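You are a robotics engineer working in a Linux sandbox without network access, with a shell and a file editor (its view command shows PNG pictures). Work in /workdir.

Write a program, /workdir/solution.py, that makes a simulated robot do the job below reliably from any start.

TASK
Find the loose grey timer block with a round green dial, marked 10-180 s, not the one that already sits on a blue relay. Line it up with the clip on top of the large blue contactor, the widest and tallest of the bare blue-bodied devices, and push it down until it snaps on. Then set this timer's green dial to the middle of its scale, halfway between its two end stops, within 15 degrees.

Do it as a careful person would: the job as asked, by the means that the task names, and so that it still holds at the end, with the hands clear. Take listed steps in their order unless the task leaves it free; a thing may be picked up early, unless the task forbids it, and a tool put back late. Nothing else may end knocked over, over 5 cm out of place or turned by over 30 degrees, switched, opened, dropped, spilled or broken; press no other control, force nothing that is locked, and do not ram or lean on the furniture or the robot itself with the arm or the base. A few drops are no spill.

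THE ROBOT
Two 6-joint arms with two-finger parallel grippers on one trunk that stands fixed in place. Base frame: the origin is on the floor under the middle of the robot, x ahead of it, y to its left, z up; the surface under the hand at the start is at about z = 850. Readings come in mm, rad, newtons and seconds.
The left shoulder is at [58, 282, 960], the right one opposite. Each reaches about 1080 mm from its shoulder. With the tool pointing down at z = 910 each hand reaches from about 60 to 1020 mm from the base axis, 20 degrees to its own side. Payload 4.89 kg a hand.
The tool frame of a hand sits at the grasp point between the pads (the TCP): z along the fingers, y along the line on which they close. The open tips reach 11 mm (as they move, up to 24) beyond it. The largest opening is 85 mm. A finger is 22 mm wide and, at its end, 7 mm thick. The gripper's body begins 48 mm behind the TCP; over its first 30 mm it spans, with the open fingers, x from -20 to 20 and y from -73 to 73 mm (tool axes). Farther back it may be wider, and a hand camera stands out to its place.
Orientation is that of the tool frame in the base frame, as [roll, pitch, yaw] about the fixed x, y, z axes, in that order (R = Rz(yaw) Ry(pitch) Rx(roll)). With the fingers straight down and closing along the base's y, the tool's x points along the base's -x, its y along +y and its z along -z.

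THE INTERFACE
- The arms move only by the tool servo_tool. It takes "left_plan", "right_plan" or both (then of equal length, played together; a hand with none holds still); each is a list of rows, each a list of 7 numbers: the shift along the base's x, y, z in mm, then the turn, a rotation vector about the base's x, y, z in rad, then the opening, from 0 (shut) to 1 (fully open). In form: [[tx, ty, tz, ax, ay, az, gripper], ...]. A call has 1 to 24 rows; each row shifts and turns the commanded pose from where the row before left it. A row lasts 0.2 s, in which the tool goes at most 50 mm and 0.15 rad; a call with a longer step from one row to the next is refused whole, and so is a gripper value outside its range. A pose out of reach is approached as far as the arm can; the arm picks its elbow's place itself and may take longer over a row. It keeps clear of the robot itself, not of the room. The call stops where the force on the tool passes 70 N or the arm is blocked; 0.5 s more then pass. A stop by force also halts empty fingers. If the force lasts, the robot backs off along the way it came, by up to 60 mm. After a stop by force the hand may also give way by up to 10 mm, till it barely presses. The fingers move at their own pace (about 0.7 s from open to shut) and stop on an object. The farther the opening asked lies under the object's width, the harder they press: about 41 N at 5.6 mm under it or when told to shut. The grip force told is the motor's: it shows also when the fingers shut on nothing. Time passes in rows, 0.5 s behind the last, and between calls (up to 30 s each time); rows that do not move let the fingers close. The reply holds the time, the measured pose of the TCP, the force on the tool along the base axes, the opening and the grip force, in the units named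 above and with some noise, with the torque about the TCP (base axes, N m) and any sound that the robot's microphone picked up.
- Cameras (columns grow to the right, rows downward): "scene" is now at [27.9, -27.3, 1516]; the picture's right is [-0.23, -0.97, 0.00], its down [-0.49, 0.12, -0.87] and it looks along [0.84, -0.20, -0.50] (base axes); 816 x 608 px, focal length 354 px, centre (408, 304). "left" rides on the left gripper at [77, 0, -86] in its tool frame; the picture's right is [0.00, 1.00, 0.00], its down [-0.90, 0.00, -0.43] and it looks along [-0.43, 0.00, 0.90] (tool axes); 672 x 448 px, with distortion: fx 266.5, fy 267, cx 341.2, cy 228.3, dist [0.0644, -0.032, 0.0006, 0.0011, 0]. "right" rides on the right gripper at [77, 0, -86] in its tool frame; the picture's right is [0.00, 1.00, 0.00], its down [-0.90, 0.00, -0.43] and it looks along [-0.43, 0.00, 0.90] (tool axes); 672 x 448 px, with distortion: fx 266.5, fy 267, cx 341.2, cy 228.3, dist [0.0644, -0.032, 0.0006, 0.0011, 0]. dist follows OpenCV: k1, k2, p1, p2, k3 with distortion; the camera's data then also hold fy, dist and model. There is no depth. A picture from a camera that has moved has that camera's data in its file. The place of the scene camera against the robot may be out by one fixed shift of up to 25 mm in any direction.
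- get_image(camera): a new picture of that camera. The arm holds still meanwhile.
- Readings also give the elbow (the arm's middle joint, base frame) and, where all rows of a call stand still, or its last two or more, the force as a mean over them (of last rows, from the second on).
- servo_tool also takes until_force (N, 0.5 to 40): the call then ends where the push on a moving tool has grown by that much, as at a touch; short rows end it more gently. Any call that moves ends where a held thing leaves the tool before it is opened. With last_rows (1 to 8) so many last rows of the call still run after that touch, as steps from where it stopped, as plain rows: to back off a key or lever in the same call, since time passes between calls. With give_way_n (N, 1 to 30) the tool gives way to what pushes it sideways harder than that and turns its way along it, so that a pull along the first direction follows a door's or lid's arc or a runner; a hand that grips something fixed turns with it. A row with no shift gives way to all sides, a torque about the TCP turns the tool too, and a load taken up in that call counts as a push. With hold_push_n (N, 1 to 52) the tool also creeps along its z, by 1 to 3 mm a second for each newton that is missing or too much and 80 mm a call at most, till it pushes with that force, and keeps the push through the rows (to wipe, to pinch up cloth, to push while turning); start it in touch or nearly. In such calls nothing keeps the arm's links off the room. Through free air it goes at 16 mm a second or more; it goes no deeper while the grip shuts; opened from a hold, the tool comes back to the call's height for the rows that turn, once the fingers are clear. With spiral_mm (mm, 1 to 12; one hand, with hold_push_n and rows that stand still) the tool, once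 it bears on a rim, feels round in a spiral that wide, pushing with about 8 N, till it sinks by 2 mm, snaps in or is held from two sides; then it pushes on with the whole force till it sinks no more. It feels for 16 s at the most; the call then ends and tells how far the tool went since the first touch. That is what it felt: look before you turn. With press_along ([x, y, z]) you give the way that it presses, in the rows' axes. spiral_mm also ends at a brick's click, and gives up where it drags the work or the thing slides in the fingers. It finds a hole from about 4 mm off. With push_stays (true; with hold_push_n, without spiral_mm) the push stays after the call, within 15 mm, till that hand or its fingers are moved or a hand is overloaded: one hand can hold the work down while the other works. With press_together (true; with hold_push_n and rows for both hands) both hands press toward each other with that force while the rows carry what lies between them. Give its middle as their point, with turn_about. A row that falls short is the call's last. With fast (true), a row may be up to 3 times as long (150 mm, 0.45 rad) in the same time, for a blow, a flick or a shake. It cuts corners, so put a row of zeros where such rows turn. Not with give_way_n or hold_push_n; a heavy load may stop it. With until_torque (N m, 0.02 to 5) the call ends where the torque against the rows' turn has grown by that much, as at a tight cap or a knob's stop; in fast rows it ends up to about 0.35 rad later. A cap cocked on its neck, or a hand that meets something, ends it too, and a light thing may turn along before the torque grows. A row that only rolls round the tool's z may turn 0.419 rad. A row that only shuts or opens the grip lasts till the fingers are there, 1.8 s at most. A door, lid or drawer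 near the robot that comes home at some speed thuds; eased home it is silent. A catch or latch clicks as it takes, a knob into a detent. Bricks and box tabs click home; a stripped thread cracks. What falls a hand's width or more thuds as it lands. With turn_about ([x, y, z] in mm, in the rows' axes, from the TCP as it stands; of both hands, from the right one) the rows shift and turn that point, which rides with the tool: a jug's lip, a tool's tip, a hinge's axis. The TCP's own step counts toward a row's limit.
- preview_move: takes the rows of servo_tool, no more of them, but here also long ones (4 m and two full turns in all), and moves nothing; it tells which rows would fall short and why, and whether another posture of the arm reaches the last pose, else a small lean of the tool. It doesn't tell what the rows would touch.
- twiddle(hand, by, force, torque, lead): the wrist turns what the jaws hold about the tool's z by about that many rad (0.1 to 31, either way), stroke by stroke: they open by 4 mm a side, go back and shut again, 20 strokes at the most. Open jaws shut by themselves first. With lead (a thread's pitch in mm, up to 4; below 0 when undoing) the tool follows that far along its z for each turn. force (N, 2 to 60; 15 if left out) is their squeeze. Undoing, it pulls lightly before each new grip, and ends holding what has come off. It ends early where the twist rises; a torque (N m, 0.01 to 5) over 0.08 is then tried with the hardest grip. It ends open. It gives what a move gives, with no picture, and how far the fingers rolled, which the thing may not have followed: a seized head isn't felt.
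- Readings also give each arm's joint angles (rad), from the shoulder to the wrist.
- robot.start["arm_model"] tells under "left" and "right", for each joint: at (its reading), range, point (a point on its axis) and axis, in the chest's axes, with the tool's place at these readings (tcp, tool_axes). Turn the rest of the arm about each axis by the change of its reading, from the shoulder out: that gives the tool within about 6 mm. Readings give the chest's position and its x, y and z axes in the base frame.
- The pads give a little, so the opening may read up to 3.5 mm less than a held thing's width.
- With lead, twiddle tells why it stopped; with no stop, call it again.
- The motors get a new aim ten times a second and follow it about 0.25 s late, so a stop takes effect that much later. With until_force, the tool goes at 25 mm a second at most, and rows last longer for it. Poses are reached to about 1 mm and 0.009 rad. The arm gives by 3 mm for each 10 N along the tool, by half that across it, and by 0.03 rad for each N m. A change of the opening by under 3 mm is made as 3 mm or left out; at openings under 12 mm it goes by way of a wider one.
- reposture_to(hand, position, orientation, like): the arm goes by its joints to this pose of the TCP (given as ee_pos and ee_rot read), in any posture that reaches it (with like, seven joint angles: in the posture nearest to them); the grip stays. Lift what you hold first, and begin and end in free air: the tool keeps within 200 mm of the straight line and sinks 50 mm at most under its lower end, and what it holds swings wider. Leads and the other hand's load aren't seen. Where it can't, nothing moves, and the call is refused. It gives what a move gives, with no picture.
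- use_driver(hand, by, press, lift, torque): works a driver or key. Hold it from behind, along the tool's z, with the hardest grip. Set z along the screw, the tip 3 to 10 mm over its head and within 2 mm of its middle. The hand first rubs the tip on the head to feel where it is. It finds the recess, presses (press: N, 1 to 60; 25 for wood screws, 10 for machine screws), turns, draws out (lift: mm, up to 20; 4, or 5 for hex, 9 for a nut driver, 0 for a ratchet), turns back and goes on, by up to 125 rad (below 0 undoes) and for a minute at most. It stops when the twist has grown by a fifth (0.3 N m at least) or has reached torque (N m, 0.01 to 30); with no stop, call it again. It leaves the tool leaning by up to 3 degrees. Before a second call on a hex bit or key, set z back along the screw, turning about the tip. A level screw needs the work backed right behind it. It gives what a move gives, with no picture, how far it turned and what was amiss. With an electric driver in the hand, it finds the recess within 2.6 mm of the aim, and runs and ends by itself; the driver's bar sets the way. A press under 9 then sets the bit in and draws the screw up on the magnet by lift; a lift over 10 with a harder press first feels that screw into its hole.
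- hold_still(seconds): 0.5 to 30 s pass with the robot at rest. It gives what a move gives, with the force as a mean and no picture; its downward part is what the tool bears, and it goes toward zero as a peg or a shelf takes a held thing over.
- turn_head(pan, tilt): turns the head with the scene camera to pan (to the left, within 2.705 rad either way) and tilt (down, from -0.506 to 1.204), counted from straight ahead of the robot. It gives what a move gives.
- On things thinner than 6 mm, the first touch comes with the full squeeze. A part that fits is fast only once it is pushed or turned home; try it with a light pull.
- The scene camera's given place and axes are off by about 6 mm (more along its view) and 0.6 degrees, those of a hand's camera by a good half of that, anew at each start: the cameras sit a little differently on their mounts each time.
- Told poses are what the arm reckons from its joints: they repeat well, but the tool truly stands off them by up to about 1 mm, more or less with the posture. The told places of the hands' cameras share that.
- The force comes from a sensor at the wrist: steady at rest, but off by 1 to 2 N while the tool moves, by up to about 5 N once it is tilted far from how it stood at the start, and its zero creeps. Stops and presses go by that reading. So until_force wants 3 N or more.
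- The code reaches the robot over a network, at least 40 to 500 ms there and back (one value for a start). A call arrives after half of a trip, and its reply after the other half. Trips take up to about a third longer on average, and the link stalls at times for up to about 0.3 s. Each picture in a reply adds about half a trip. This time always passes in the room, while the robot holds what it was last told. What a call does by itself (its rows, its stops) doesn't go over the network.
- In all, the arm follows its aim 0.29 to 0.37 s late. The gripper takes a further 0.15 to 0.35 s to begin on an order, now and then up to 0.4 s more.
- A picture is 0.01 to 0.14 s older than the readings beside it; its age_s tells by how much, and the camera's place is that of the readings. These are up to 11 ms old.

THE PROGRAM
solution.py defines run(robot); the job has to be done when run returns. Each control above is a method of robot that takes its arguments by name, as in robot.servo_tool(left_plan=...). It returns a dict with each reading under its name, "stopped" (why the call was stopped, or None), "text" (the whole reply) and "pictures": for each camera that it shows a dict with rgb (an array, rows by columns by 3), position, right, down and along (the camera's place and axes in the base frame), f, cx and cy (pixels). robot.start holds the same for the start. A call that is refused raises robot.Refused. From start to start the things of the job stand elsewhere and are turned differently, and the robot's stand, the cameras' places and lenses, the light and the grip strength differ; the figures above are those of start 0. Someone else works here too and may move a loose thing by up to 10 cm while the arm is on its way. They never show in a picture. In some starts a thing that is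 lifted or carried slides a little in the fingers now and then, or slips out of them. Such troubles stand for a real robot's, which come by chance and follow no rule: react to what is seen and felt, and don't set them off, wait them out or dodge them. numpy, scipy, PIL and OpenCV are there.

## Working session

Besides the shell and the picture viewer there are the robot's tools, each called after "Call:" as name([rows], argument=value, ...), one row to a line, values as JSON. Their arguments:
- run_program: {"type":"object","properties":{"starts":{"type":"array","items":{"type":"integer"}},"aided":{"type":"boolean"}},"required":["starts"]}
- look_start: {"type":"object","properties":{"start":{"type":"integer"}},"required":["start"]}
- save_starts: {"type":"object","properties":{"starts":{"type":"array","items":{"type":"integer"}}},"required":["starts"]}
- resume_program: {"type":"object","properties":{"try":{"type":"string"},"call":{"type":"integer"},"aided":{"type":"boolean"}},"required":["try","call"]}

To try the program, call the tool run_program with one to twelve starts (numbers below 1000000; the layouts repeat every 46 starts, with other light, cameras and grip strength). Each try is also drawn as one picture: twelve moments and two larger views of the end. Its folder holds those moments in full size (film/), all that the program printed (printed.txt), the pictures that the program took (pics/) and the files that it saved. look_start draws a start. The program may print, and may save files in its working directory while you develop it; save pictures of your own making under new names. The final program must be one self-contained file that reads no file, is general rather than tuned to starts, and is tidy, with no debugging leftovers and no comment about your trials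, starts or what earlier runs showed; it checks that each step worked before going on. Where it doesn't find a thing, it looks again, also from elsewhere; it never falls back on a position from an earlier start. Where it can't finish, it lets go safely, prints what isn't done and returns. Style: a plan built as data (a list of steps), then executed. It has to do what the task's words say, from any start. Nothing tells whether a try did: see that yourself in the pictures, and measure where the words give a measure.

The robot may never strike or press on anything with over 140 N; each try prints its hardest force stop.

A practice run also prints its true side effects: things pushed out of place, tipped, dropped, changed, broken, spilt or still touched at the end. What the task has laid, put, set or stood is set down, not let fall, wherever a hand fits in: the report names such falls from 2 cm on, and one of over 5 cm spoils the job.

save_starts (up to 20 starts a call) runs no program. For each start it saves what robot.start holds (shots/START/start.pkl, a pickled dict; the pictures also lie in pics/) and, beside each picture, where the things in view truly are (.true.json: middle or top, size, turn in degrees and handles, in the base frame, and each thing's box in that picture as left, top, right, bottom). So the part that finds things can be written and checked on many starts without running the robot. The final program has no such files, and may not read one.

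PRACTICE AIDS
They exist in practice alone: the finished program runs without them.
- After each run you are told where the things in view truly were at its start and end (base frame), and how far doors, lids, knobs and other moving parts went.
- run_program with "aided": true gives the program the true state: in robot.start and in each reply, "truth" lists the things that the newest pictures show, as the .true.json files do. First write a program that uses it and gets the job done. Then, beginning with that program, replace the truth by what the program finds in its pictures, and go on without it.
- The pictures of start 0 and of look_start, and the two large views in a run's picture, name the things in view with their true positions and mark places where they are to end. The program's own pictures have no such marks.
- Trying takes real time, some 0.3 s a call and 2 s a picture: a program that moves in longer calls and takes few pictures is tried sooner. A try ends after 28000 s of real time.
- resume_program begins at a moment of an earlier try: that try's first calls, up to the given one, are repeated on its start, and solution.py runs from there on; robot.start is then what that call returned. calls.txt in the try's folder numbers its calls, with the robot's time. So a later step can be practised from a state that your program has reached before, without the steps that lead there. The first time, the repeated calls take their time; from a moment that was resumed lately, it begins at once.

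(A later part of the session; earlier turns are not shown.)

View /tmp/o.png

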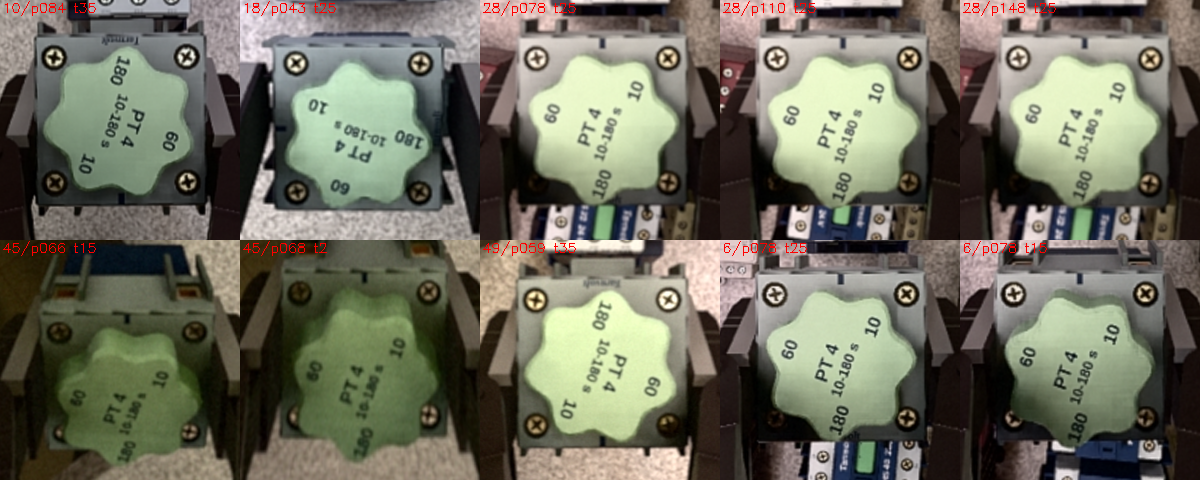

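```bash
cd /workdir && wc -l src/*.py && cat src/a_head.py src/b_vision.py
```

```text
  122 src/a_head.py
  273 src/b_vision.py
  357 src/c_plan.py
  130 src/d_hand.py
  468 src/e_job.py
   51 src/z_dev.py
 1401 total
"""Snap the loose timer block onto the large contactor and set its dial to mid-scale.

Lengths are in mm and angles in rad, in the robot's base frame.  A hand's pose is
[x, y, z, heading, tilt]: the jaws close level, across the heading, the camera is on
the side of the heading, and the fingers lean from straight down toward it by the tilt.
A part's pose is [x, y, z, yaw, pitch], taken at the middle of its underside.
"""
import math
from collections import namedtuple
from functools import lru_cache
from itertools import groupby, islice, permutations, product
from math import cos, pi, radians, sin

import cv2
import numpy as np
from scipy.optimize import least_squares
from scipy.spatial.transform import Rotation

UP = np.array([0.0, 0.0, 1.0])
BENCH = 850.0


# ------------------------------------------------------------------ geometry

def level(angle):
    return np.array([cos(angle), sin(angle), 0.0])


def wrap(angle, period=2 * pi):
    return (angle + period / 2) % period - period / 2


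def spin(axis, angle=1.0):
    return cv2.Rodrigues(np.asarray(axis, float) * angle)[0]


def pose_of(place, heading, tilt=0.0):
    return np.array([*place, heading, tilt], float)


def moved(pose, shift):
    return pose + np.array([*shift, 0, 0])


def swung(pose, centre, angle):
    """The pose turned about the plumb line through `centre`."""
    return pose_of(centre + spin(UP, angle) @ (pose[:3] - centre), pose[3] + angle, pose[4])


def shifted(pose, before, after):
    """The pose, kept in place against a part that has gone from `before` to `after`."""
    return moved(swung(pose, before[:3], after[3] - before[3]), (after - before)[:3])


def placed(points, pose):
    """Points of an upright part, taken from its own axes into the base frame."""
    return points @ spin(UP, pose[3]).T + pose[:3]


def tool_axes(pose):
    """The tool's x, y and z as columns."""
    c, s, ct, st = cos(pose[3]), sin(pose[3]), cos(pose[4]), sin(pose[4])
    return np.array([[c * ct, s, c * st], [s * ct, -c, s * st], [st, 0, -ct]])


# ----------------------------------------------------------------- the parts

def paint(cell, patches):
    """Sample points (x, y, z, lightness, greenness) of patches that are laid one over
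    another.  A patch is (x, y, z, radius or (half width, half depth), lightness, greenness)."""
    x, y = (grid.ravel() for grid in np.meshgrid(*[np.arange(-60 + cell / 2, 60, cell)] * 2))
    points = np.column_stack([x, y, np.full((len(x), 3), np.nan)])
    for cx, cy, z, size, light, green in patches:
        if np.isscalar(size):
            inside = np.hypot(x - cx, y - cy) <= size
        else:
            inside = (abs(x - cx) <= size[0]) & (abs(y - cy) <= size[1])
        points[inside, 2:] = z, light, green
    return points[np.isfinite(points[:, 2])]


# size: outer box; spot: colour, height, inner and outer radius of a telling patch on top;
# screws: x, y, z and radius of the dark ring round each head; face: the top's looks;
# near_twin: the turn after which the top looks nearly the same.
Part = namedtuple("Part", "name size spot screws face near_twin")

TIMER_SCREWS = [(x, y, 48.2, 3.05) for x in (-16.4, 16.4) for y in (-15.5, 15.5)]
TIMER = Part("timer", (43, 52, 57.5), ("green", 57.5, 11, 22), np.array(TIMER_SCREWS), paint(1.25, [
    (0, 0, 49.5, (21, 21), 0.3, 0.03),
    *[(x, y, z, r, 0.1, 0.0) for x, y, z, r in TIMER_SCREWS],
    *[(x, y, z, 0.7 * r, 0.5, 0.0) for x, y, z, r in TIMER_SCREWS],
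    (0, 0, 57.5, 17.5, 0.9, 0.3)]), pi / 2)

CONTACTOR_SCREWS = ([(x, y, 86.3, 3.8) for x in (-19.6, -5.1, 9.4) for y in (-25.4, 25.4)]
                    + [(22.9, y, 86.3, 2.9) for y in (-20.5, 20.5)])
CONTACTOR = Part("contactor", (56, 85, 92), ("green", 91, 2, 8), np.array(CONTACTOR_SCREWS), paint(1.5, [
    (0, 0, 89, (27.5, 18.7), 0.0, -0.2),
    *[(-5, y, 87, (22.3, 6.9), 1.2, 0.0) for y in (-25.4, 25.4)],
    *[(22.5, y, 87, (4.6, 4.9), 1.2, 0.0) for y in (-21, 21)],
    *[(x, y, z, r, 0.6, 0.0) for x, y, z, r in CONTACTOR_SCREWS],
    *[(0, y, 90, (10.5, 1.5), 0.5, -0.1) for y in (-10.6, 10.6)],
    (0, 0, 91, (9, 4), 0.75, 0.35)]), pi)

# A fallen timer, with the bench round it: lying, counted from its blue foot with the dial
# toward +x, or standing on its dial.
LYING = Part("timer", (86, 50, 50), ("blue", 41, 5, 28), None, paint(1.5, [
    (12, 0, 38, (38, 29), 1.2, 0.0), (0, 0, 41, (14, 18), 0.0, -0.05),
    (24, 0, 43, (10, 22), 0.95, 0.03), (38.5, 0, 38, (4.5, 16), 1.1, 0.25)]), pi)
UPENDED = Part("timer", (43, 52, 57.5), ("blue", 57, 4, 28), None, paint(1.5, [
    (0, 0, 45, 44, 1.2, 0.0), (0, 0, 57, (21, 22), 0.7, 0.0),
    (0, 0, 57, (19.5, 17.5), 0.0, -0.05), (0, 0, 57, (10, 5), -0.3, 0.0)]), pi / 2)

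# The index mark on the timer's top tells its two ends apart.
INDEX = paint(0.25, [(0, 19.6, 49.5, (3.5, 1.0), 1, 0), (0, 19.6, 49.5, (0.8, 1.0), 0, 0)])

# The print on the dial, upright; halfway between the stops it is turned by MID_SCALE.
MID_SCALE = radians(-19)
LEGEND = paint(0.5, [(0, 0, 57.5, 14.6, 1, 0)] + [(x, y, 57.5, size, 0, 0) for x, y, size in [
    (-0.3, 2.9, (4.6, 1.4)), (-0.5, -1.5, (6.3, 1.2)),
    (10.6, -4.3, (2.1, 1.5)), (-0.3, 11.8, (2.1, 1.5)), (-11.6, -3.8, (3.3, 1.5))]])


# -------------------------------------------------------------------- vision

class Shot:
    """One picture of a hand camera; `eye` holds the correction of that camera's mount."""

    def __init__(self, picture, eye):
        log = np.log(picture["rgb"].astype(np.float32) + 20)
        self.light = log.mean(axis=2)
        green = cv2.GaussianBlur(log[..., 1] - np.maximum(log[..., 0], log[..., 2]), (0, 0), 0.8)
        self.green = (green - np.median(green)).clip(-0.07, 0.3)
        blue = cv2.GaussianBlur(log[..., 2] - log[..., 0], (0, 0), 2.5)
        self.blue = 0.2 * (blue - np.median(blue)).clip(0.1, 0.5)
        self.axes = np.array([picture["right"], picture["down"], picture["along"]], float)
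        self.place = np.array(picture["position"], float)
        self.focal = np.array([picture["f"], picture.get("fy", picture["f"])])
        self.middle = np.array([picture["cx"], picture["cy"]])
        self.dist = picture.get("dist", [0] * 5)
        self.eye = eye

    def project(self, points, fix=None):
        fix = self.eye.fix if fix is None else fix
        q = ((points - self.place) @ self.axes.T - fix[:3]) @ spin(fix[3:]).T
        depth = np.maximum(q[..., 2], 1e-3)
        x, y = q[..., 0] / depth, q[..., 1] / depth
        k1, k2, p1, p2, k3 = self.dist
        r2 = np.minimum(x * x + y * y, 2.5)
        k = 1 + r2 * (k1 + r2 * (k2 + r2 * k3))
        bent = [x * k + 2 * p1 * x * y + p2 * (r2 + 2 * x * x),
                y * k + 2 * p2 * x * y + p1 * (r2 + 2 * y * y)]
        return np.stack(bent, axis=-1) * self.focal + self.middle

    def sample(self, layers, points):
        """The layers' values where a 2-d array of points falls in the picture."""
        pixels = np.clip(self.project(points), -9, 9999).astype(np.float32)
        return [cv2.remap(layer, pixels, None, cv2.INTER_CUBIC, borderValue=float(layer.mean()))
                for layer in layers]

    def top_view(self, layer, centre, half, cell):
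        """A level square round `centre`, seen from straight above; rows run along y."""
        steps = np.arange(-round(half / cell), round(half / cell) + 1) * cell
        x, y = np.meshgrid(steps, steps)
        return self.sample([layer], centre + np.dstack([x, y, 0 * x]))[0]

    def likeness(self, face, poses):
        """For each pose, the correlation of the picture with a painted face standing so."""
        points = np.array([placed(face[:, :3], pose) for pose in poses])
        light, green = self.sample([self.light, self.green], points)
        seen = np.hstack([centred(light), 5 * centred(green)])
        painted = np.hstack([centred(face[:, 3]), 5 * centred(face[:, 4])])
        return seen @ painted / (np.linalg.norm(seen, axis=1) * np.linalg.norm(painted) + 1e-6)


def centred(values):
    return values - values.mean(axis=-1, keepdims=True)


def spots(shots, part, foot, half):
    """Where the part would stand for each patch of its colour and size, clearest first."""
    colour, height, inner, outer = part.spot
    cell = 1.5
    view = np.min([shot.top_view(getattr(shot, colour), foot + height * UP, half + 2 * outer, cell)
                   for shot in shots], axis=0)
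    wide, too_wide = (cv2.morphologyEx(view, cv2.MORPH_OPEN, cv2.getStructuringElement(
        cv2.MORPH_ELLIPSE, (2 * round(radius / cell) + 1,) * 2)) for radius in (inner, outer))
    score = cv2.GaussianBlur(wide - too_wide, (0, 0), (3 + inner / 2) / cell)
    rows, cols = np.nonzero((score == cv2.dilate(score, np.ones((13, 13)))) & (score > 0.02))
    shifts = cell * np.column_stack([cols, rows]) - cell * (len(view) // 2)
    order = [i for i in np.argsort(-score[rows, cols]) if abs(shifts[i]).max() <= half]
    return [foot + [*shifts[i], 0] for i in order[:10]]


def match_face(shots, part, foot):
    """Climb from `foot` to the pose where the part's face fits the pictures best."""
    def best_of(poses):
        scores = np.mean([shot.likeness(part.face, poses) for shot in shots], axis=0)
        return scores.max(), poses[scores.argmax()]

    score, pose = best_of([pose_of(foot, yaw) for yaw in np.radians(np.arange(0, 360, 10))])
    sight = np.mean([shot.place for shot in shots], axis=0) - foot - part.size[2] * UP
    steps = np.array([[1, 0, 0, 0, 0], [0, 1, 0, 0, 0], [0, 0, 0, 0.04, 0],
                      [*(2.5 * sight / np.linalg.norm(sight)), 0, 0]])
    for size in (2, 1, 0.5):
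        for _ in range(14):
            before = score
            score, pose = best_of([pose, *(pose + size * steps), *(pose - size * steps)])
            if score <= before:
                break
    return score, pose


def best_fit(shots, looks, foot, half, allowed=lambda pose: True):
    """Which of these looks fits best on the bench within `half` of `foot`, and its pose."""
    fits = [(score - abs(pose[2] - foot[2]) / 100, part, pose) for part in looks
            for score, pose in (match_face(shots, part, spot) for spot in spots(shots, part, foot, half))
            if score > 0.5 and abs(pose[2] - foot[2]) < 16 and allowed(pose)]
    return max(fits, key=lambda fit: fit[0])[1:] if fits else None


def band(cell, inner, outer, reach):
    """A soft-edged ring that sums to one, in a square of half width `reach`."""
    steps = np.arange(-int(reach / cell), int(reach / cell) + 1) * cell
    r = np.hypot(*np.meshgrid(steps, steps))
    ring = np.clip((r - inner) / cell + 0.5, 0, 1) * np.clip((outer - r) / cell + 0.5, 0, 1)
    return (ring / ring.sum()).astype(np.float32)


def ring_scores(light, cell, radius):
    """How much each place looks like a dark ring with light inside and outside of it."""
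    inside, dark, outside = (band(cell, a * radius, b * radius, 1.35 * radius)
                             for a, b in ((0.4, 0.72), (0.72, 1), (1, 1.35)))
    return cv2.filter2D(light, -1, 0.3 * inside - dark + 0.7 * outside)


def summit(before, at, after):
    return 0.5 * (before - after) / min(before - 2 * at + after, -1e-9)


def find_screws(shot, part, foot, patterns, within):
    """Lay these patterns of the part's screws over the picture, `within` so far of `foot`.
    Gives the best pattern's number, and the numbers and pixels of the screws that show."""
    cell, near = 0.25, 5
    slack = round(within / cell)
    centre = foot + part.screws[0, 2] * UP
    light = shot.top_view(shot.light, centre, abs(np.array(patterns)).max() + within + 6, cell)
    rings = {radius: ring_scores(light, cell, radius) for radius in set(part.screws[:, 3])}
    rings = [rings[radius] for radius in part.screws[:, 3]]
    loose = [np.sqrt(cv2.dilate(ring, np.ones((3, 3))).clip(0)) for ring in rings]
    mid = len(light) // 2

    def around(layer, i, j, reach):
        return layer[j - reach:j + reach + 1, i - reach:i + reach + 1]

    def lay(which):
        cells = np.rint(patterns[which] / cell).astype(int) + mid
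        total = sum(around(layer, *ij, slack) for layer, ij in zip(loose, cells)) / len(cells)
        return total.max(), which, cells + np.unravel_index(total.argmax(), total.shape)[::-1] - slack

    score, which, cells = max(map(lay, range(len(patterns))), key=lambda fit: fit[0])
    numbers, points = [], []
    for number, (i, j) in enumerate(cells):
        patch = around(rings[number], i, j, near)
        v, u = np.unravel_index(patch.argmax(), patch.shape)
        if 0 < min(u, v) and max(u, v) < 2 * near and patch[v, u] > max(0.04, 0.3 * score ** 2):
            offset = [i + u + summit(*patch[v, u - 1:u + 2]), j + v + summit(*patch[v - 1:v + 2, u])]
            numbers.append(number)
            points.append(centre + [*(np.array(offset) - near - mid) * cell, 0])
    return which, numbers, shot.project(np.reshape(points, (-1, 3)))


class Sighting(namedtuple("Sighting", "shot part numbers pixels pose")):
    """The screws of a part in one picture, and the pose that they give."""

    def misses(self, pose, fix=None):
        """How far, in pixels, the screws lie from where this pose would put them.  Blur
        spreads the pattern a little, so its middle counts for more than its size."""
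        points = placed(self.part.screws[self.numbers, :3], pose)
        miss = self.shot.project(points, fix) - self.pixels
        return np.r_[2 * miss.mean(axis=0), 0.4 * (miss - miss.mean(axis=0)).ravel()]

    def doubt(self):
        """The pattern's misfit, plus something for each screw that does not show."""
        return abs(self.misses(self.pose)[2:]).mean() + 0.25 * (1 - len(self.numbers) / len(self.part.screws))

    def like(self, other):
        """A timer's screws look the same after a half turn: number them as `other` does."""
        if abs(wrap(self.pose[3] - other.pose[3])) < pi / 2:
            return self
        return self._replace(numbers=[3 - number for number in self.numbers], pose=self.pose + [0, 0, 0, pi, 0])

    def at_height(self, z):
        """The part's pose, given the height of its underside."""
        fit = least_squares(lambda q: self.misses([*q[:2], z, q[2]]), self.pose[[0, 1, 3]])
        return pose_of([*fit.x[:2], z], fit.x[2])


def fit_screws(shot, part, pose):
    """The sighting whose yaw is within an eighth of a turn of this pose's, if its screws show."""
    pose = pose.copy()
    for turns, scales in ((np.arange(-45, 45, 1.5), np.arange(0.91, 1.1, 0.03)), ([-1, 0, 1], [1])):
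        ways = list(product(pose[3] + np.radians(turns), scales))
        patterns = [scale * part.screws[:, :2] @ spin(UP, yaw)[:2, :2].T for yaw, scale in ways]
        which, numbers, pixels = find_screws(shot, part, pose[:3], patterns, 3)
        pose[3] = ways[which][0]
        if len(numbers) < 0.75 * len(part.screws):
            return None
        seen = Sighting(shot, part, numbers, pixels, pose)
        pose[:4] = least_squares(seen.misses, pose[:4]).x
    return seen


def sight(shot, part, foot, half):
    """The part within `half` of `foot`, if the picture shows it well enough to measure."""
    fits = [match_face([shot], part, spot) for spot in spots([shot], part, foot, half)]
    for score, pose in sorted(fits, key=lambda fit: -fit[0]):
        if score > 0.4 and abs(pose[2] - foot[2]) < 20:
            ways = [fit_screws(shot, part, pose + [0, 0, 0, turn, 0]) for turn in (0, part.near_twin)]
            seen = min(filter(None, ways), key=Sighting.doubt, default=None)
            if seen and seen.doubt() < 0.1 and abs(seen.pose[2] - foot[2]) < 12:
                return seen
    return None


def sight_held(shot, expected, axis):
    """The pose of the timer in the jaws, if it shows.  It may have slid down from where it
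    is expected, and pitched about `axis`, the line between the pads."""
    def screws_at(pose):
        return TIMER.screws[:, :3] @ (spin(axis, pose[4]) @ spin(UP, pose[3])).T + pose[:3]

    def misses(pose, numbers, pixels):
        aside = (pose - expected)[:3] @ axis
        return np.r_[(shot.project(screws_at(pose)[numbers]) - pixels).ravel() / 0.3,
                     aside / 2, (pose[3] - expected[3]) / 0.02, math.asinh(pose[4] / 0.02)]

    fits = []
    for down in (0, 7, 14, 21):
        foot = expected[:3] - down * UP
        sight_line = foot + TIMER.screws[0, 2] * UP - shot.place
        patterns = []
        for pitch, scale in product(np.radians(range(-24, 25, 2)), (0.97, 1, 1.03)):
            rays = centred(screws_at(pose_of(foot, expected[3], pitch)).T).T + sight_line
            patterns.append(scale * centred((rays[:, :2] * sight_line[2] / rays[:, 2:]).T).T)
        _, numbers, pixels = find_screws(shot, TIMER, foot, patterns, 10)
        if len(numbers) >= 3:
            fit = least_squares(misses, pose_of(foot, expected[3]), args=(numbers, pixels), x_scale=[1, 1, 1, 0.02, 0.02])
            fits.append((fit.cost + 8 * (4 - len(numbers)), fit.x))
    cost, pose = min(fits, key=lambda fit: fit[0], default=(np.inf, None))
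    debug('held cost', cost, len(fits), pose is not None and math.degrees(pose[4]))
    return pose if cost < 25 else None


class Eye:
    """What is known of one hand camera: the error of its mount, and the bench's height."""

    def __init__(self):
        self.fix = np.zeros(6)
        self.bench = BENCH
        self.calibrated = False

    def calibrate(self, groups):
        """Make the sightings agree; each group shows one part at rest from several sides."""
        def misses(q):
            poses = [[x, y, q[6], yaw] for x, y, yaw in q[7:].reshape(-1, 3)]
            return np.concatenate(
                [seen.misses(pose, q[:6]) / 0.5 for group, pose in zip(groups, poses) for seen in group]
                + [q[:3] / 4, q[3:6] / 0.006, [(q[6] - BENCH) / 2]])

        first = np.r_[self.fix, self.bench, np.ravel([group[0].pose[[0, 1, 3]] for group in groups])]
        fit = least_squares(misses, first, loss="soft_l1", x_scale="jac")
        self.error = np.sqrt(np.mean(fit.fun[:-7] ** 2))
        if self.error < 1:
            self.fix, self.bench, self.calibrated = fit.x[:6], fit.x[6], True
        return self.calibrated


def index_side(shot, pose):
    """The timer's pose with its index mark at +y, and how clear that choice is."""
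    turns = [pose, pose + [0, 0, 0, pi, 0]]
    line = INDEX[:, 3] == 0
    light, = shot.sample([shot.light], np.array([placed(INDEX[:, :3], turn) for turn in turns]))
    left, right = (light[:, ~line & (side * INDEX[:, 0] > 0)].mean(axis=1) for side in (-1, 1))
    depth = np.minimum(left, right) - light[:, line].mean(axis=1)
    return turns[depth.argmax()], abs(depth[0] - depth[1])


def read_dial(shot, pose):
    """How far the dial has yet to be turned (counter-clockwise from above), and how well
    its print was recognised."""
    turns = np.radians(np.arange(-180, 180, 2))
    scores = np.max([shot.likeness(LEGEND, [pose + [dx, dy, 0, MID_SCALE - turn, 0] for turn in turns])
                     for dx, dy in product((-0.8, 0, 0.8), repeat=2)], axis=0)
    return turns[scores.argmax()], scores.max()
```

```bash
cd /workdir && cat src/e_job.py
```

```text
# ----------------------------------------------------------------- the steps

SURVEY = [[(770, -110), (770, 10)], [(690, -50), (690, 70)], [(830, -200), (830, -80)], [(790, 90), (790, 190)]]


class Job:
    """The steps of the job and what is known so far."""

    def __init__(self, robot):
        self.hands = [Hand(robot, "right"), Hand(robot, "left")]
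        self.hand = self.hands[0]
        self.poses = {}                 # of the two parts, by name
        self.nudged = np.zeros(5)
        self.surveys = 0
        self.move = None
        self.held = None                # the held timer's pose relative to the hand's
        self.handled = False
        self.seated = False

    # ---- looking

    def standing(self):
        return [(part, self.poses[part.name]) for part in (TIMER, CONTACTOR)]

    def use(self, hand):
        """Work with this hand from now on; the other one waits out of the way."""
        self.hand = hand
        for other in self.hands:
            if other is not hand:
                other.park()

    def view(self, part, roll, tilt, distance, slant):
        """A picture of the part's top from as near to the wished view as can be."""
        hand = self.hand
        top = self.poses[part.name][:3] + part.size[2] * UP
        pose = best_view(hand, top, roll, radians(tilt), distance, radians(slant), self.standing())
        if pose is None:
            raise Setback(f"no free view of the {part.name}")
        hand.opening = 85
        hand.fly(pose)
        return hand.look()

    def update(self, part, shot, half=120):
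        """Measure a part that stands about where it was.  How far it lies from there, or None."""
        seen = sight(shot, part, self.foot(part), half)
        return seen and self.note(seen)

    def foot(self, part):
        height = self.hand.eye.bench + SEAT * (self.seated and part is TIMER)
        return np.array([*self.poses[part.name][:2], height])

    def note(self, seen):
        part, before = seen.part, self.poses[seen.part.name]
        pose = seen.at_height(self.foot(part)[2])
        pose[3] = before[3] + wrap(pose[3] - before[3], pi if part is TIMER else 2 * pi)
        self.poses[part.name] = pose
        return np.hypot(*(pose - before)[:2]) + 40 * abs(pose - before)[3]

    def fallen(self, shots, foot, half, contactor):
        """The look and pose of a timer that lies, or stands on its dial, in the lane."""
        return best_fit(shots, (LYING, UPENDED), foot, half, lambda pose: (
            abs(pose[1] - self.hand.home[1]) < VERGE and gap(pose[None, :3], CONTACTOR, contactor) > 12))

    def doubt(self, text):
        """A close look does not bear out the survey: the next one is taken from elsewhere."""
        self.surveys += 1
        return Setback(text)

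    def roll(self, inward=0):
        """An angle of the last joint this many degrees short of its nearer limit."""
        return math.copysign(ROLL_LIMIT - radians(inward), self.hand.posture(self.hand.aim)[1])

    def calibrate(self):
        """Learn how the working hand's camera sits, from several views of the two parts."""
        eye = self.hand.eye
        groups = {part.name: [] for part in (TIMER, CONTACTOR)}
        views = [(CONTACTOR, self.roll(5), 45, 170, 30), (CONTACTOR, self.roll(45), 35, 215, 25),
                 (TIMER, self.roll(75), 25, 175, 15), (TIMER, self.roll(5), 55, 165, 25),
                 (TIMER, self.roll(5), 25, 150, 0)]
        for wanted, *view in views:
            shot = self.view(wanted, *view)
            for part, pose in self.standing():
                near = np.linalg.norm(shot.place - pose[:3] - part.size[2] * UP) < 240
                seen = (near or part is wanted) and sight(shot, part, self.foot(part), 120)
                if not seen or len(seen.numbers) < 0.8 * len(part.screws):
                    continue
                group = groups[part.name]
                if group and np.hypot(*(seen.pose - group[0].pose)[:2]) > 18:
                    group.clear()
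                group.append(seen.like(group[0]) if group and part is TIMER else seen)
                self.note(seen)
        if min(map(len, groups.values())) == 0 or sum(map(len, groups.values())) < 4:
            raise self.doubt("the parts do not show from close by")
        if not eye.calibrate(list(groups.values())):
            raise Setback("the close views do not agree")
        for group in groups.values():
            self.note(group[-1])

    # ---- steps

    def find(self):
        """The timer that stands on the bench itself, and the tallest bare contactor."""
        self.use(self.hands[0])
        hand = self.hand
        contactor = timer = None
        for _ in SURVEY:
            stations = SURVEY[self.surveys % len(SURVEY)]
            shots = []
            for station in stations:
                hand.opening = 85
                hand.fly(hand.raised(pose_of([*station, BENCH + 260], radians(-15), radians(35))))
                shots.append(hand.look())
            middle = np.array([*np.mean(stations, axis=0) + [130, 0], hand.eye.bench])
            contactor = contactor or best_fit(shots, [CONTACTOR], middle, 300)
            timer = timer or best_fit(shots, [TIMER], middle, 300)
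            if contactor and not timer and self.handled:
                timer = self.fallen(shots, middle, 300, contactor[1])
            if contactor and timer:
                self.poses = {part.name: pose for part, pose in (contactor, timer)}
                for arm in self.hands:
                    if arm.home is None:
                        arm.home = np.array([*self.poses["timer"][:2], BENCH])
                return
            self.surveys += 1
        raise Setback("the timer or the contactor is not in sight")

    def stand_up(self):
        """A timer that has slipped out of the jaws may have fallen over."""
        if not self.handled:
            return
        for _ in range(5):
            shots = []
            for inward, slant in ((5, 0), (75, 15)):
                shots.append(self.view(TIMER, self.roll(inward), 25, 170, slant))
                if self.update(TIMER, shots[-1], 70) is not None:
                    return
            fallen = self.fallen(shots, self.foot(TIMER), 70, self.poses["contactor"])
            if fallen is None:
                raise self.doubt("the timer does not show from close by")
            look, pose = fallen
            pose[2] = self.hand.eye.bench
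            scene = self.hands, look, pose, self.poses["contactor"]
            move = tipping(*scene) or next(layings(*scene), None)
            debug('fallen', look is LYING, pose[:3], math.degrees(pose[3]), move and (move.arm.side, np.degrees(move.take[3:]), move.leave[:3], np.degrees(move.leave[3:])))
            if move is None:
                raise Setback("the timer has fallen where the hand has no room")
            self.tip_over(move)
        raise Setback("the timer will not stand")

    def tip_over(self, move):
        self.use(move.arm)
        hand = self.hand
        lift = lift_for(move, self.poses["contactor"])
        hand.opening = 72
        hand.fly(moved(move.take, 75 * UP))
        hand.reach_down(move.take)
        hand.jaws(0)
        debug('fallen grip', hand.width)
        if hand.width < 30:
            raise Setback("the fallen timer is not in the jaws")
        hand.move(moved(hand.aim, lift * UP), step=10)
        hand.move(moved(move.leave, lift * UP), step=15)
        hand.move(moved(move.leave, 25 * UP), step=10)
        self.let_go(72)
        self.poses["timer"] = pose_of([*move.leave[:2], hand.eye.bench], 0)

    def measure(self):
        """Both parts' exact poses, and which end of the timer bears the index mark."""
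        if not self.hand.eye.calibrated:
            self.calibrate()
        for inward in (5, 40, 75):
            shot = self.view(TIMER, self.roll(inward), 25, 150, 0)
            if self.update(TIMER, shot) is not None:
                self.poses["timer"], clearness = index_side(shot, self.poses["timer"])
                if clearness > 0.12:
                    break
        else:
            raise self.doubt("the timer's top does not show")
        if self.update(CONTACTOR, self.view(CONTACTOR, self.roll(5), 45, 180, 30)) is None:
            raise self.doubt("the contactor's top does not show")

    def arrange(self):
        """Turn the timer, or if need be the contactor, until one arm can do the carry."""
        for _ in range(8):
            move = self.move = next_move(self.hands, self.poses["timer"], self.poses["contactor"], self.nudged)
            if move is None:
                raise Setback("the contactor is out of reach")
            self.use(move.arm)
            if not self.hand.eye.calibrated:
                self.hand.fly(self.hand.raised(move.take))
                self.calibrate()
            elif move.kind == "timer":
                self.turn_timer(move)
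            elif move.kind == "contactor":
                self.slide_contactor(move)
            else:
                return
        raise Setback("the parts will not come into reach")

    def take_timer(self, move):
        """Close the jaws on the timer, after a last look from just above it."""
        hand = self.hand
        quarter = pi / 2 * round((move.take[3] - self.poses["timer"][3]) / (pi / 2))
        for _ in range(3):
            timer = self.poses["timer"]
            grasp = hand.wound(grasp_pose(timer, timer[3] + quarter, move.take[4]))
            if not hand.reachable(grasp, 4):
                raise Setback("the timer has been moved")
            hand.opening = width_across(timer, grasp[3]) + 12
            hand.fly(moved(grasp, (BENCH + 100 + corner(grasp[4])[1] - grasp[2]) * UP))
            off = self.update(TIMER, hand.look())
            if off is None or off > 15:
                raise Setback("the timer has been moved")
            if off < 6:
                break
        timer = self.poses["timer"]
        grasp = hand.wound(grasp_pose(timer, timer[3] + quarter, move.take[4]))
        hand.move(pose_of([*grasp[:2], hand.aim[2]], *grasp[3:]))
        hand.reach_down(grasp)
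        hand.jaws(0)
        self.handled = True
        self.hold(timer)
        if abs(hand.width - width_across(timer, grasp[3])) > 3:
            raise Setback("the timer is not square in the jaws")

    def hold(self, timer):
        hand = self.hand
        self.held = hand.axes.T @ (timer[:3] - hand.place), timer[3] - hand.pose()[3]

    def held_pose(self):
        """Where the held timer should be, going by the last measurement."""
        hand = self.hand
        return pose_of(hand.place + hand.axes @ self.held[0], hand.pose()[3] + self.held[1])

    def check_grip(self):
        if self.hand.width < 38:
            self.held = None
            raise Setback("the timer has slipped out of the jaws")

    def let_go(self, opening):
        """Set what is held down on what is under it, open and rise."""
        hand = self.hand
        hand.feel(pose_of([*hand.aim[:2], hand.eye.bench + 15], *hand.aim[3:]), step=2.5)
        if self.held is not None:
            self.poses["timer"], self.held = self.held_pose(), None
        hand.jaws(min(85, opening))
        hand.move(moved(hand.aim, 45 * UP), step=15)

    def turn_timer(self, move):
        hand = self.hand
        self.take_timer(move)
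        hand.move(moved(hand.aim, 4 * UP))
        hand.trace(hand.arc(self.poses["timer"][:3], move.leave[3] - move.take[3]))
        self.check_grip()
        self.let_go(hand.width + 12)
        if self.update(TIMER, hand.look()) is None:
            raise Setback("the timer does not show after its turn")

    def slide_contactor(self, move):
        hand = self.hand
        planned = self.poses["contactor"]
        hand.opening = 85
        hand.fly(moved(move.take, 25 * UP))
        off = self.update(CONTACTOR, hand.look())
        if off is None or off > 8:
            raise Setback("the contactor has been moved")
        start = self.poses["contactor"]
        take, leave = (shifted(pose, planned, start) for pose in (move.take, move.leave))
        hand.move(moved(take, 25 * UP))
        hand.reach_down(take)
        hand.jaws(0)
        if hand.width < 50:
            raise Setback("the contactor is not in the jaws")
        self.poses["contactor"] = shifted(start, take, leave)
        self.nudged += self.poses["contactor"] - start
        hand.move(leave, step=4, turn=0.03)
        hand.jaws(85)
        hand.move(moved(hand.aim, 25 * UP))
        if self.update(CONTACTOR, self.view(CONTACTOR, self.roll(5), 45, 180, 30)) is None:
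            raise Setback("the contactor does not show after its turn")

    def pick_up(self):
        hand = self.hand
        self.take_timer(self.move)
        hand.move(moved(hand.aim, (SEAT + HOVER) * UP), step=10)
        self.check_grip()

    def line_up(self):
        """Look at the held timer and the contactor together: the hand's pose that seats it."""
        hand = self.hand
        pitch, settled = 0, False
        for _ in range(6):
            seated = self.seating(pitch)
            if not (can_seat(hand, seated, 3) and hand.direct(hand.aim, look_pose(seated))):
                raise Setback("the clip is out of this grasp's reach")
            if settled:
                return seated
            hand.move(look_pose(seated), step=25)
            self.check_grip()
            shot = hand.look()
            timer = sight_held(shot, self.held_pose(), hand.axes[:, 1])
            if timer is None:
                raise Setback("the held timer does not show")
            self.hold(timer)
            off = self.update(CONTACTOR, shot)
            if off is None:
                raise Setback("the contactor is not where it was")
            pitch = timer[4] if abs(timer[4]) > radians(1) else 0
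            settled = off < 12 and abs(pitch) < radians(5)
        raise Setback("the parts do not stay in place")

    def seating(self, pitch):
        """The hand's pose that has the held timer level on the contactor's clip."""
        contactor, now = self.poses["contactor"], self.hand.pose()
        heading = self.move.leave[3] + wrap(contactor[3] - self.held[1] - self.move.leave[3], pi)
        pose = pose_of([0, 0, 0], heading, now[4] - pitch)
        return moved(pose, contactor[:3] + SEAT * UP - tool_axes(pose) @ self.held[0])

    def push_home(self, seated):
        """Push the timer straight down.  True if it is heard to snap, or holds to a light pull."""
        hand = self.hand
        hand.snapped = False
        free = hand.rest()
        self.check_grip()
        if not hand.feel(moved(seated, -8 * UP), step=1.5) and not hand.snapped:
            return False
        for _ in range(14):
            push = (hand.rest() - free)[2]
            debug('push', hand.place - seated[:3], hand.force - free, hand.snapped)
            if hand.snapped or push > 47:
                break
            hand.move(moved(hand.aim, -4 * UP), step=2)
        home = hand.pose()
        hand.move(home, step=5)
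        if hand.snapped:
            return True
        hand.move(moved(home, 5 * UP), step=2)
        fast = (free - hand.rest())[2] > 2.5
        debug('pull', hand.force - free)
        if fast:
            hand.move(home, step=2)
        return fast

    def snap_on(self):
        hand = self.hand
        for along, across in [(0, 0), (0, 0), (1.5, 0), (-1.5, 0), (0, 1.5), (0, -1.5)]:
            seated = self.line_up()
            seated = moved(seated, along * level(seated[3]) + across * level(seated[3] + pi / 2))
            hand.move(moved(seated, HOVER * UP), step=25)
            if not hand.feel(moved(seated, 9 * UP), step=5, force=8):
                hand.trim()
                if self.push_home(seated):
                    self.seated = True
                    self.poses["timer"], self.held = self.held_pose(), None
                    hand.jaws(hand.width + 12)
                    hand.move(moved(hand.aim, 20 * UP), step=10)
                    return
            hand.move(moved(seated, HOVER * UP), step=15)
        raise Setback("the timer does not snap on")

    def dial_error(self):
        """How far the dial has yet to be turned, from a fresh picture."""
        hand = self.hand
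        for view in (None, (self.roll(5), 35, 150, 10), (self.roll(40), 45, 170, 25)):
            shot = self.view(TIMER, *view) if view else hand.look()
            if self.update(TIMER, shot) is not None:
                turn, score = read_dial(shot, self.poses["timer"])
                debug('dial', np.degrees(turn), score, np.degrees(self.poses["timer"][3]))
                if score > 0.4:
                    return turn
        raise Setback("the dial cannot be read")

    def set_dial(self):
        """Turn the dial in strokes, pressing down so that the contactor stays put."""
        higher = 0
        for _ in range(20):
            turn = self.dial_error()
            if abs(turn) <= radians(4):
                return
            dial = self.poses["timer"][:3] + 49.5 * UP
            for hand in sorted(self.hands, key=lambda hand: hand is not self.hand):
                stroke = dial_stroke(hand, dial, turn, hand.aim[3])
                if stroke:
                    break
            else:
                raise Setback("the dial is out of reach")
            self.use(hand)
            tilt, start, end = stroke
            hand.opening = 48
            hand.fly(moved(dial_pose(dial, start, tilt), 20 * UP))
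            off = self.update(TIMER, hand.look(), 40)
            if off is None or off > 10:
                continue
            dial = self.poses["timer"][:3] + (49.5 + higher) * UP
            grip = dial_pose(dial, start, tilt)
            hand.move(moved(grip, 10 * UP))
            hand.trim()
            if hand.feel(grip, step=2):
                hand.move(moved(hand.aim, 1.5 * UP))
            hand.jaws(0)
            debug('grip', hand.width, hand.place - grip[:3], np.degrees(stroke))
            if 30 < hand.width < 39:
                hand.move(moved(hand.aim, -14 * UP), step=3)
                hand.follow(hand.arc(dial, end - start))
                debug('turned', hand.place - swung(grip, dial, end - start)[:3], hand.force, _R.last[hand.side + '_ft_torque'][2])
                hand.move(moved(hand.aim, 14 * UP), step=5)
            else:
                higher += math.copysign(1.5, hand.width - 34)
            hand.jaws(48)
            hand.move(moved(hand.aim, 20 * UP), step=10)
        raise Setback("the dial does not reach mid-scale")

    def withdraw(self):
        for hand in self.hands:
            hand.move(hand.raised(hand.aim))

    def make_safe(self):
        """After a setback: put down what is held, open, and get clear."""
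        hand = self.hand
        hand.rest()
        if hand.opening == 0 and hand.width > 30:
            if self.held is not None and self.held_pose()[2] > hand.eye.bench + 30:
                hand.move(moved(hand.aim, max(0, hand.eye.bench + SEAT + HOVER - self.held_pose()[2]) * UP))
                hand.move(pose_of([*self.move.take[:2], hand.aim[2]], *self.move.take[3:]), step=25)
                hand.move(moved(hand.aim, (hand.eye.bench + 65 - self.held_pose()[2]) * UP), step=25)
            self.let_go(hand.width + 12)
        self.held = None
        hand.jaws(max(hand.opening, 60))
        hand.move(hand.raised(hand.aim))


# Each step: what it does, how, and the step to go back to if it does not work out.
Step = namedtuple("Step", "text action back_to")
PLAN = [
    Step("find the timer and the contactor", Job.find, Job.find),
    Step("stand the timer up if it has fallen", Job.stand_up, Job.find),
    Step("measure both from close by", Job.measure, Job.find),
    Step("bring them within one arm's reach", Job.arrange, Job.find),
    Step("pick up the timer", Job.pick_up, Job.find),
    Step("snap it onto the contactor", Job.snap_on, Job.find),
    Step("set the dial to mid-scale", Job.set_dial, Job.set_dial),
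    Step("take the hands away", Job.withdraw, Job.withdraw),
]
SETBACKS = 8


def run(robot):
    job = Job(robot)
    actions = [step.action for step in PLAN]
    index = setbacks = 0
    while index < len(PLAN):
        step = PLAN[index]
        try:
            step.action(job)
            debug('done', step.text)
            index += 1
        except (Setback, robot.Refused) as trouble:
            print(f"Could not {step.text}: {trouble}.")
            setbacks += 1
            try:
                job.make_safe()
            except (Setback, robot.Refused) as more:
                print(f"Could not get clear: {more}.")
            if setbacks > SETBACKS:
                print("Not done: " + "; ".join(step.text for step in PLAN[actions.index(step.back_to):]) + ".")
                return
            index = actions.index(step.back_to)
    print("The timer is on the contactor and its dial is at mid-scale.")
```

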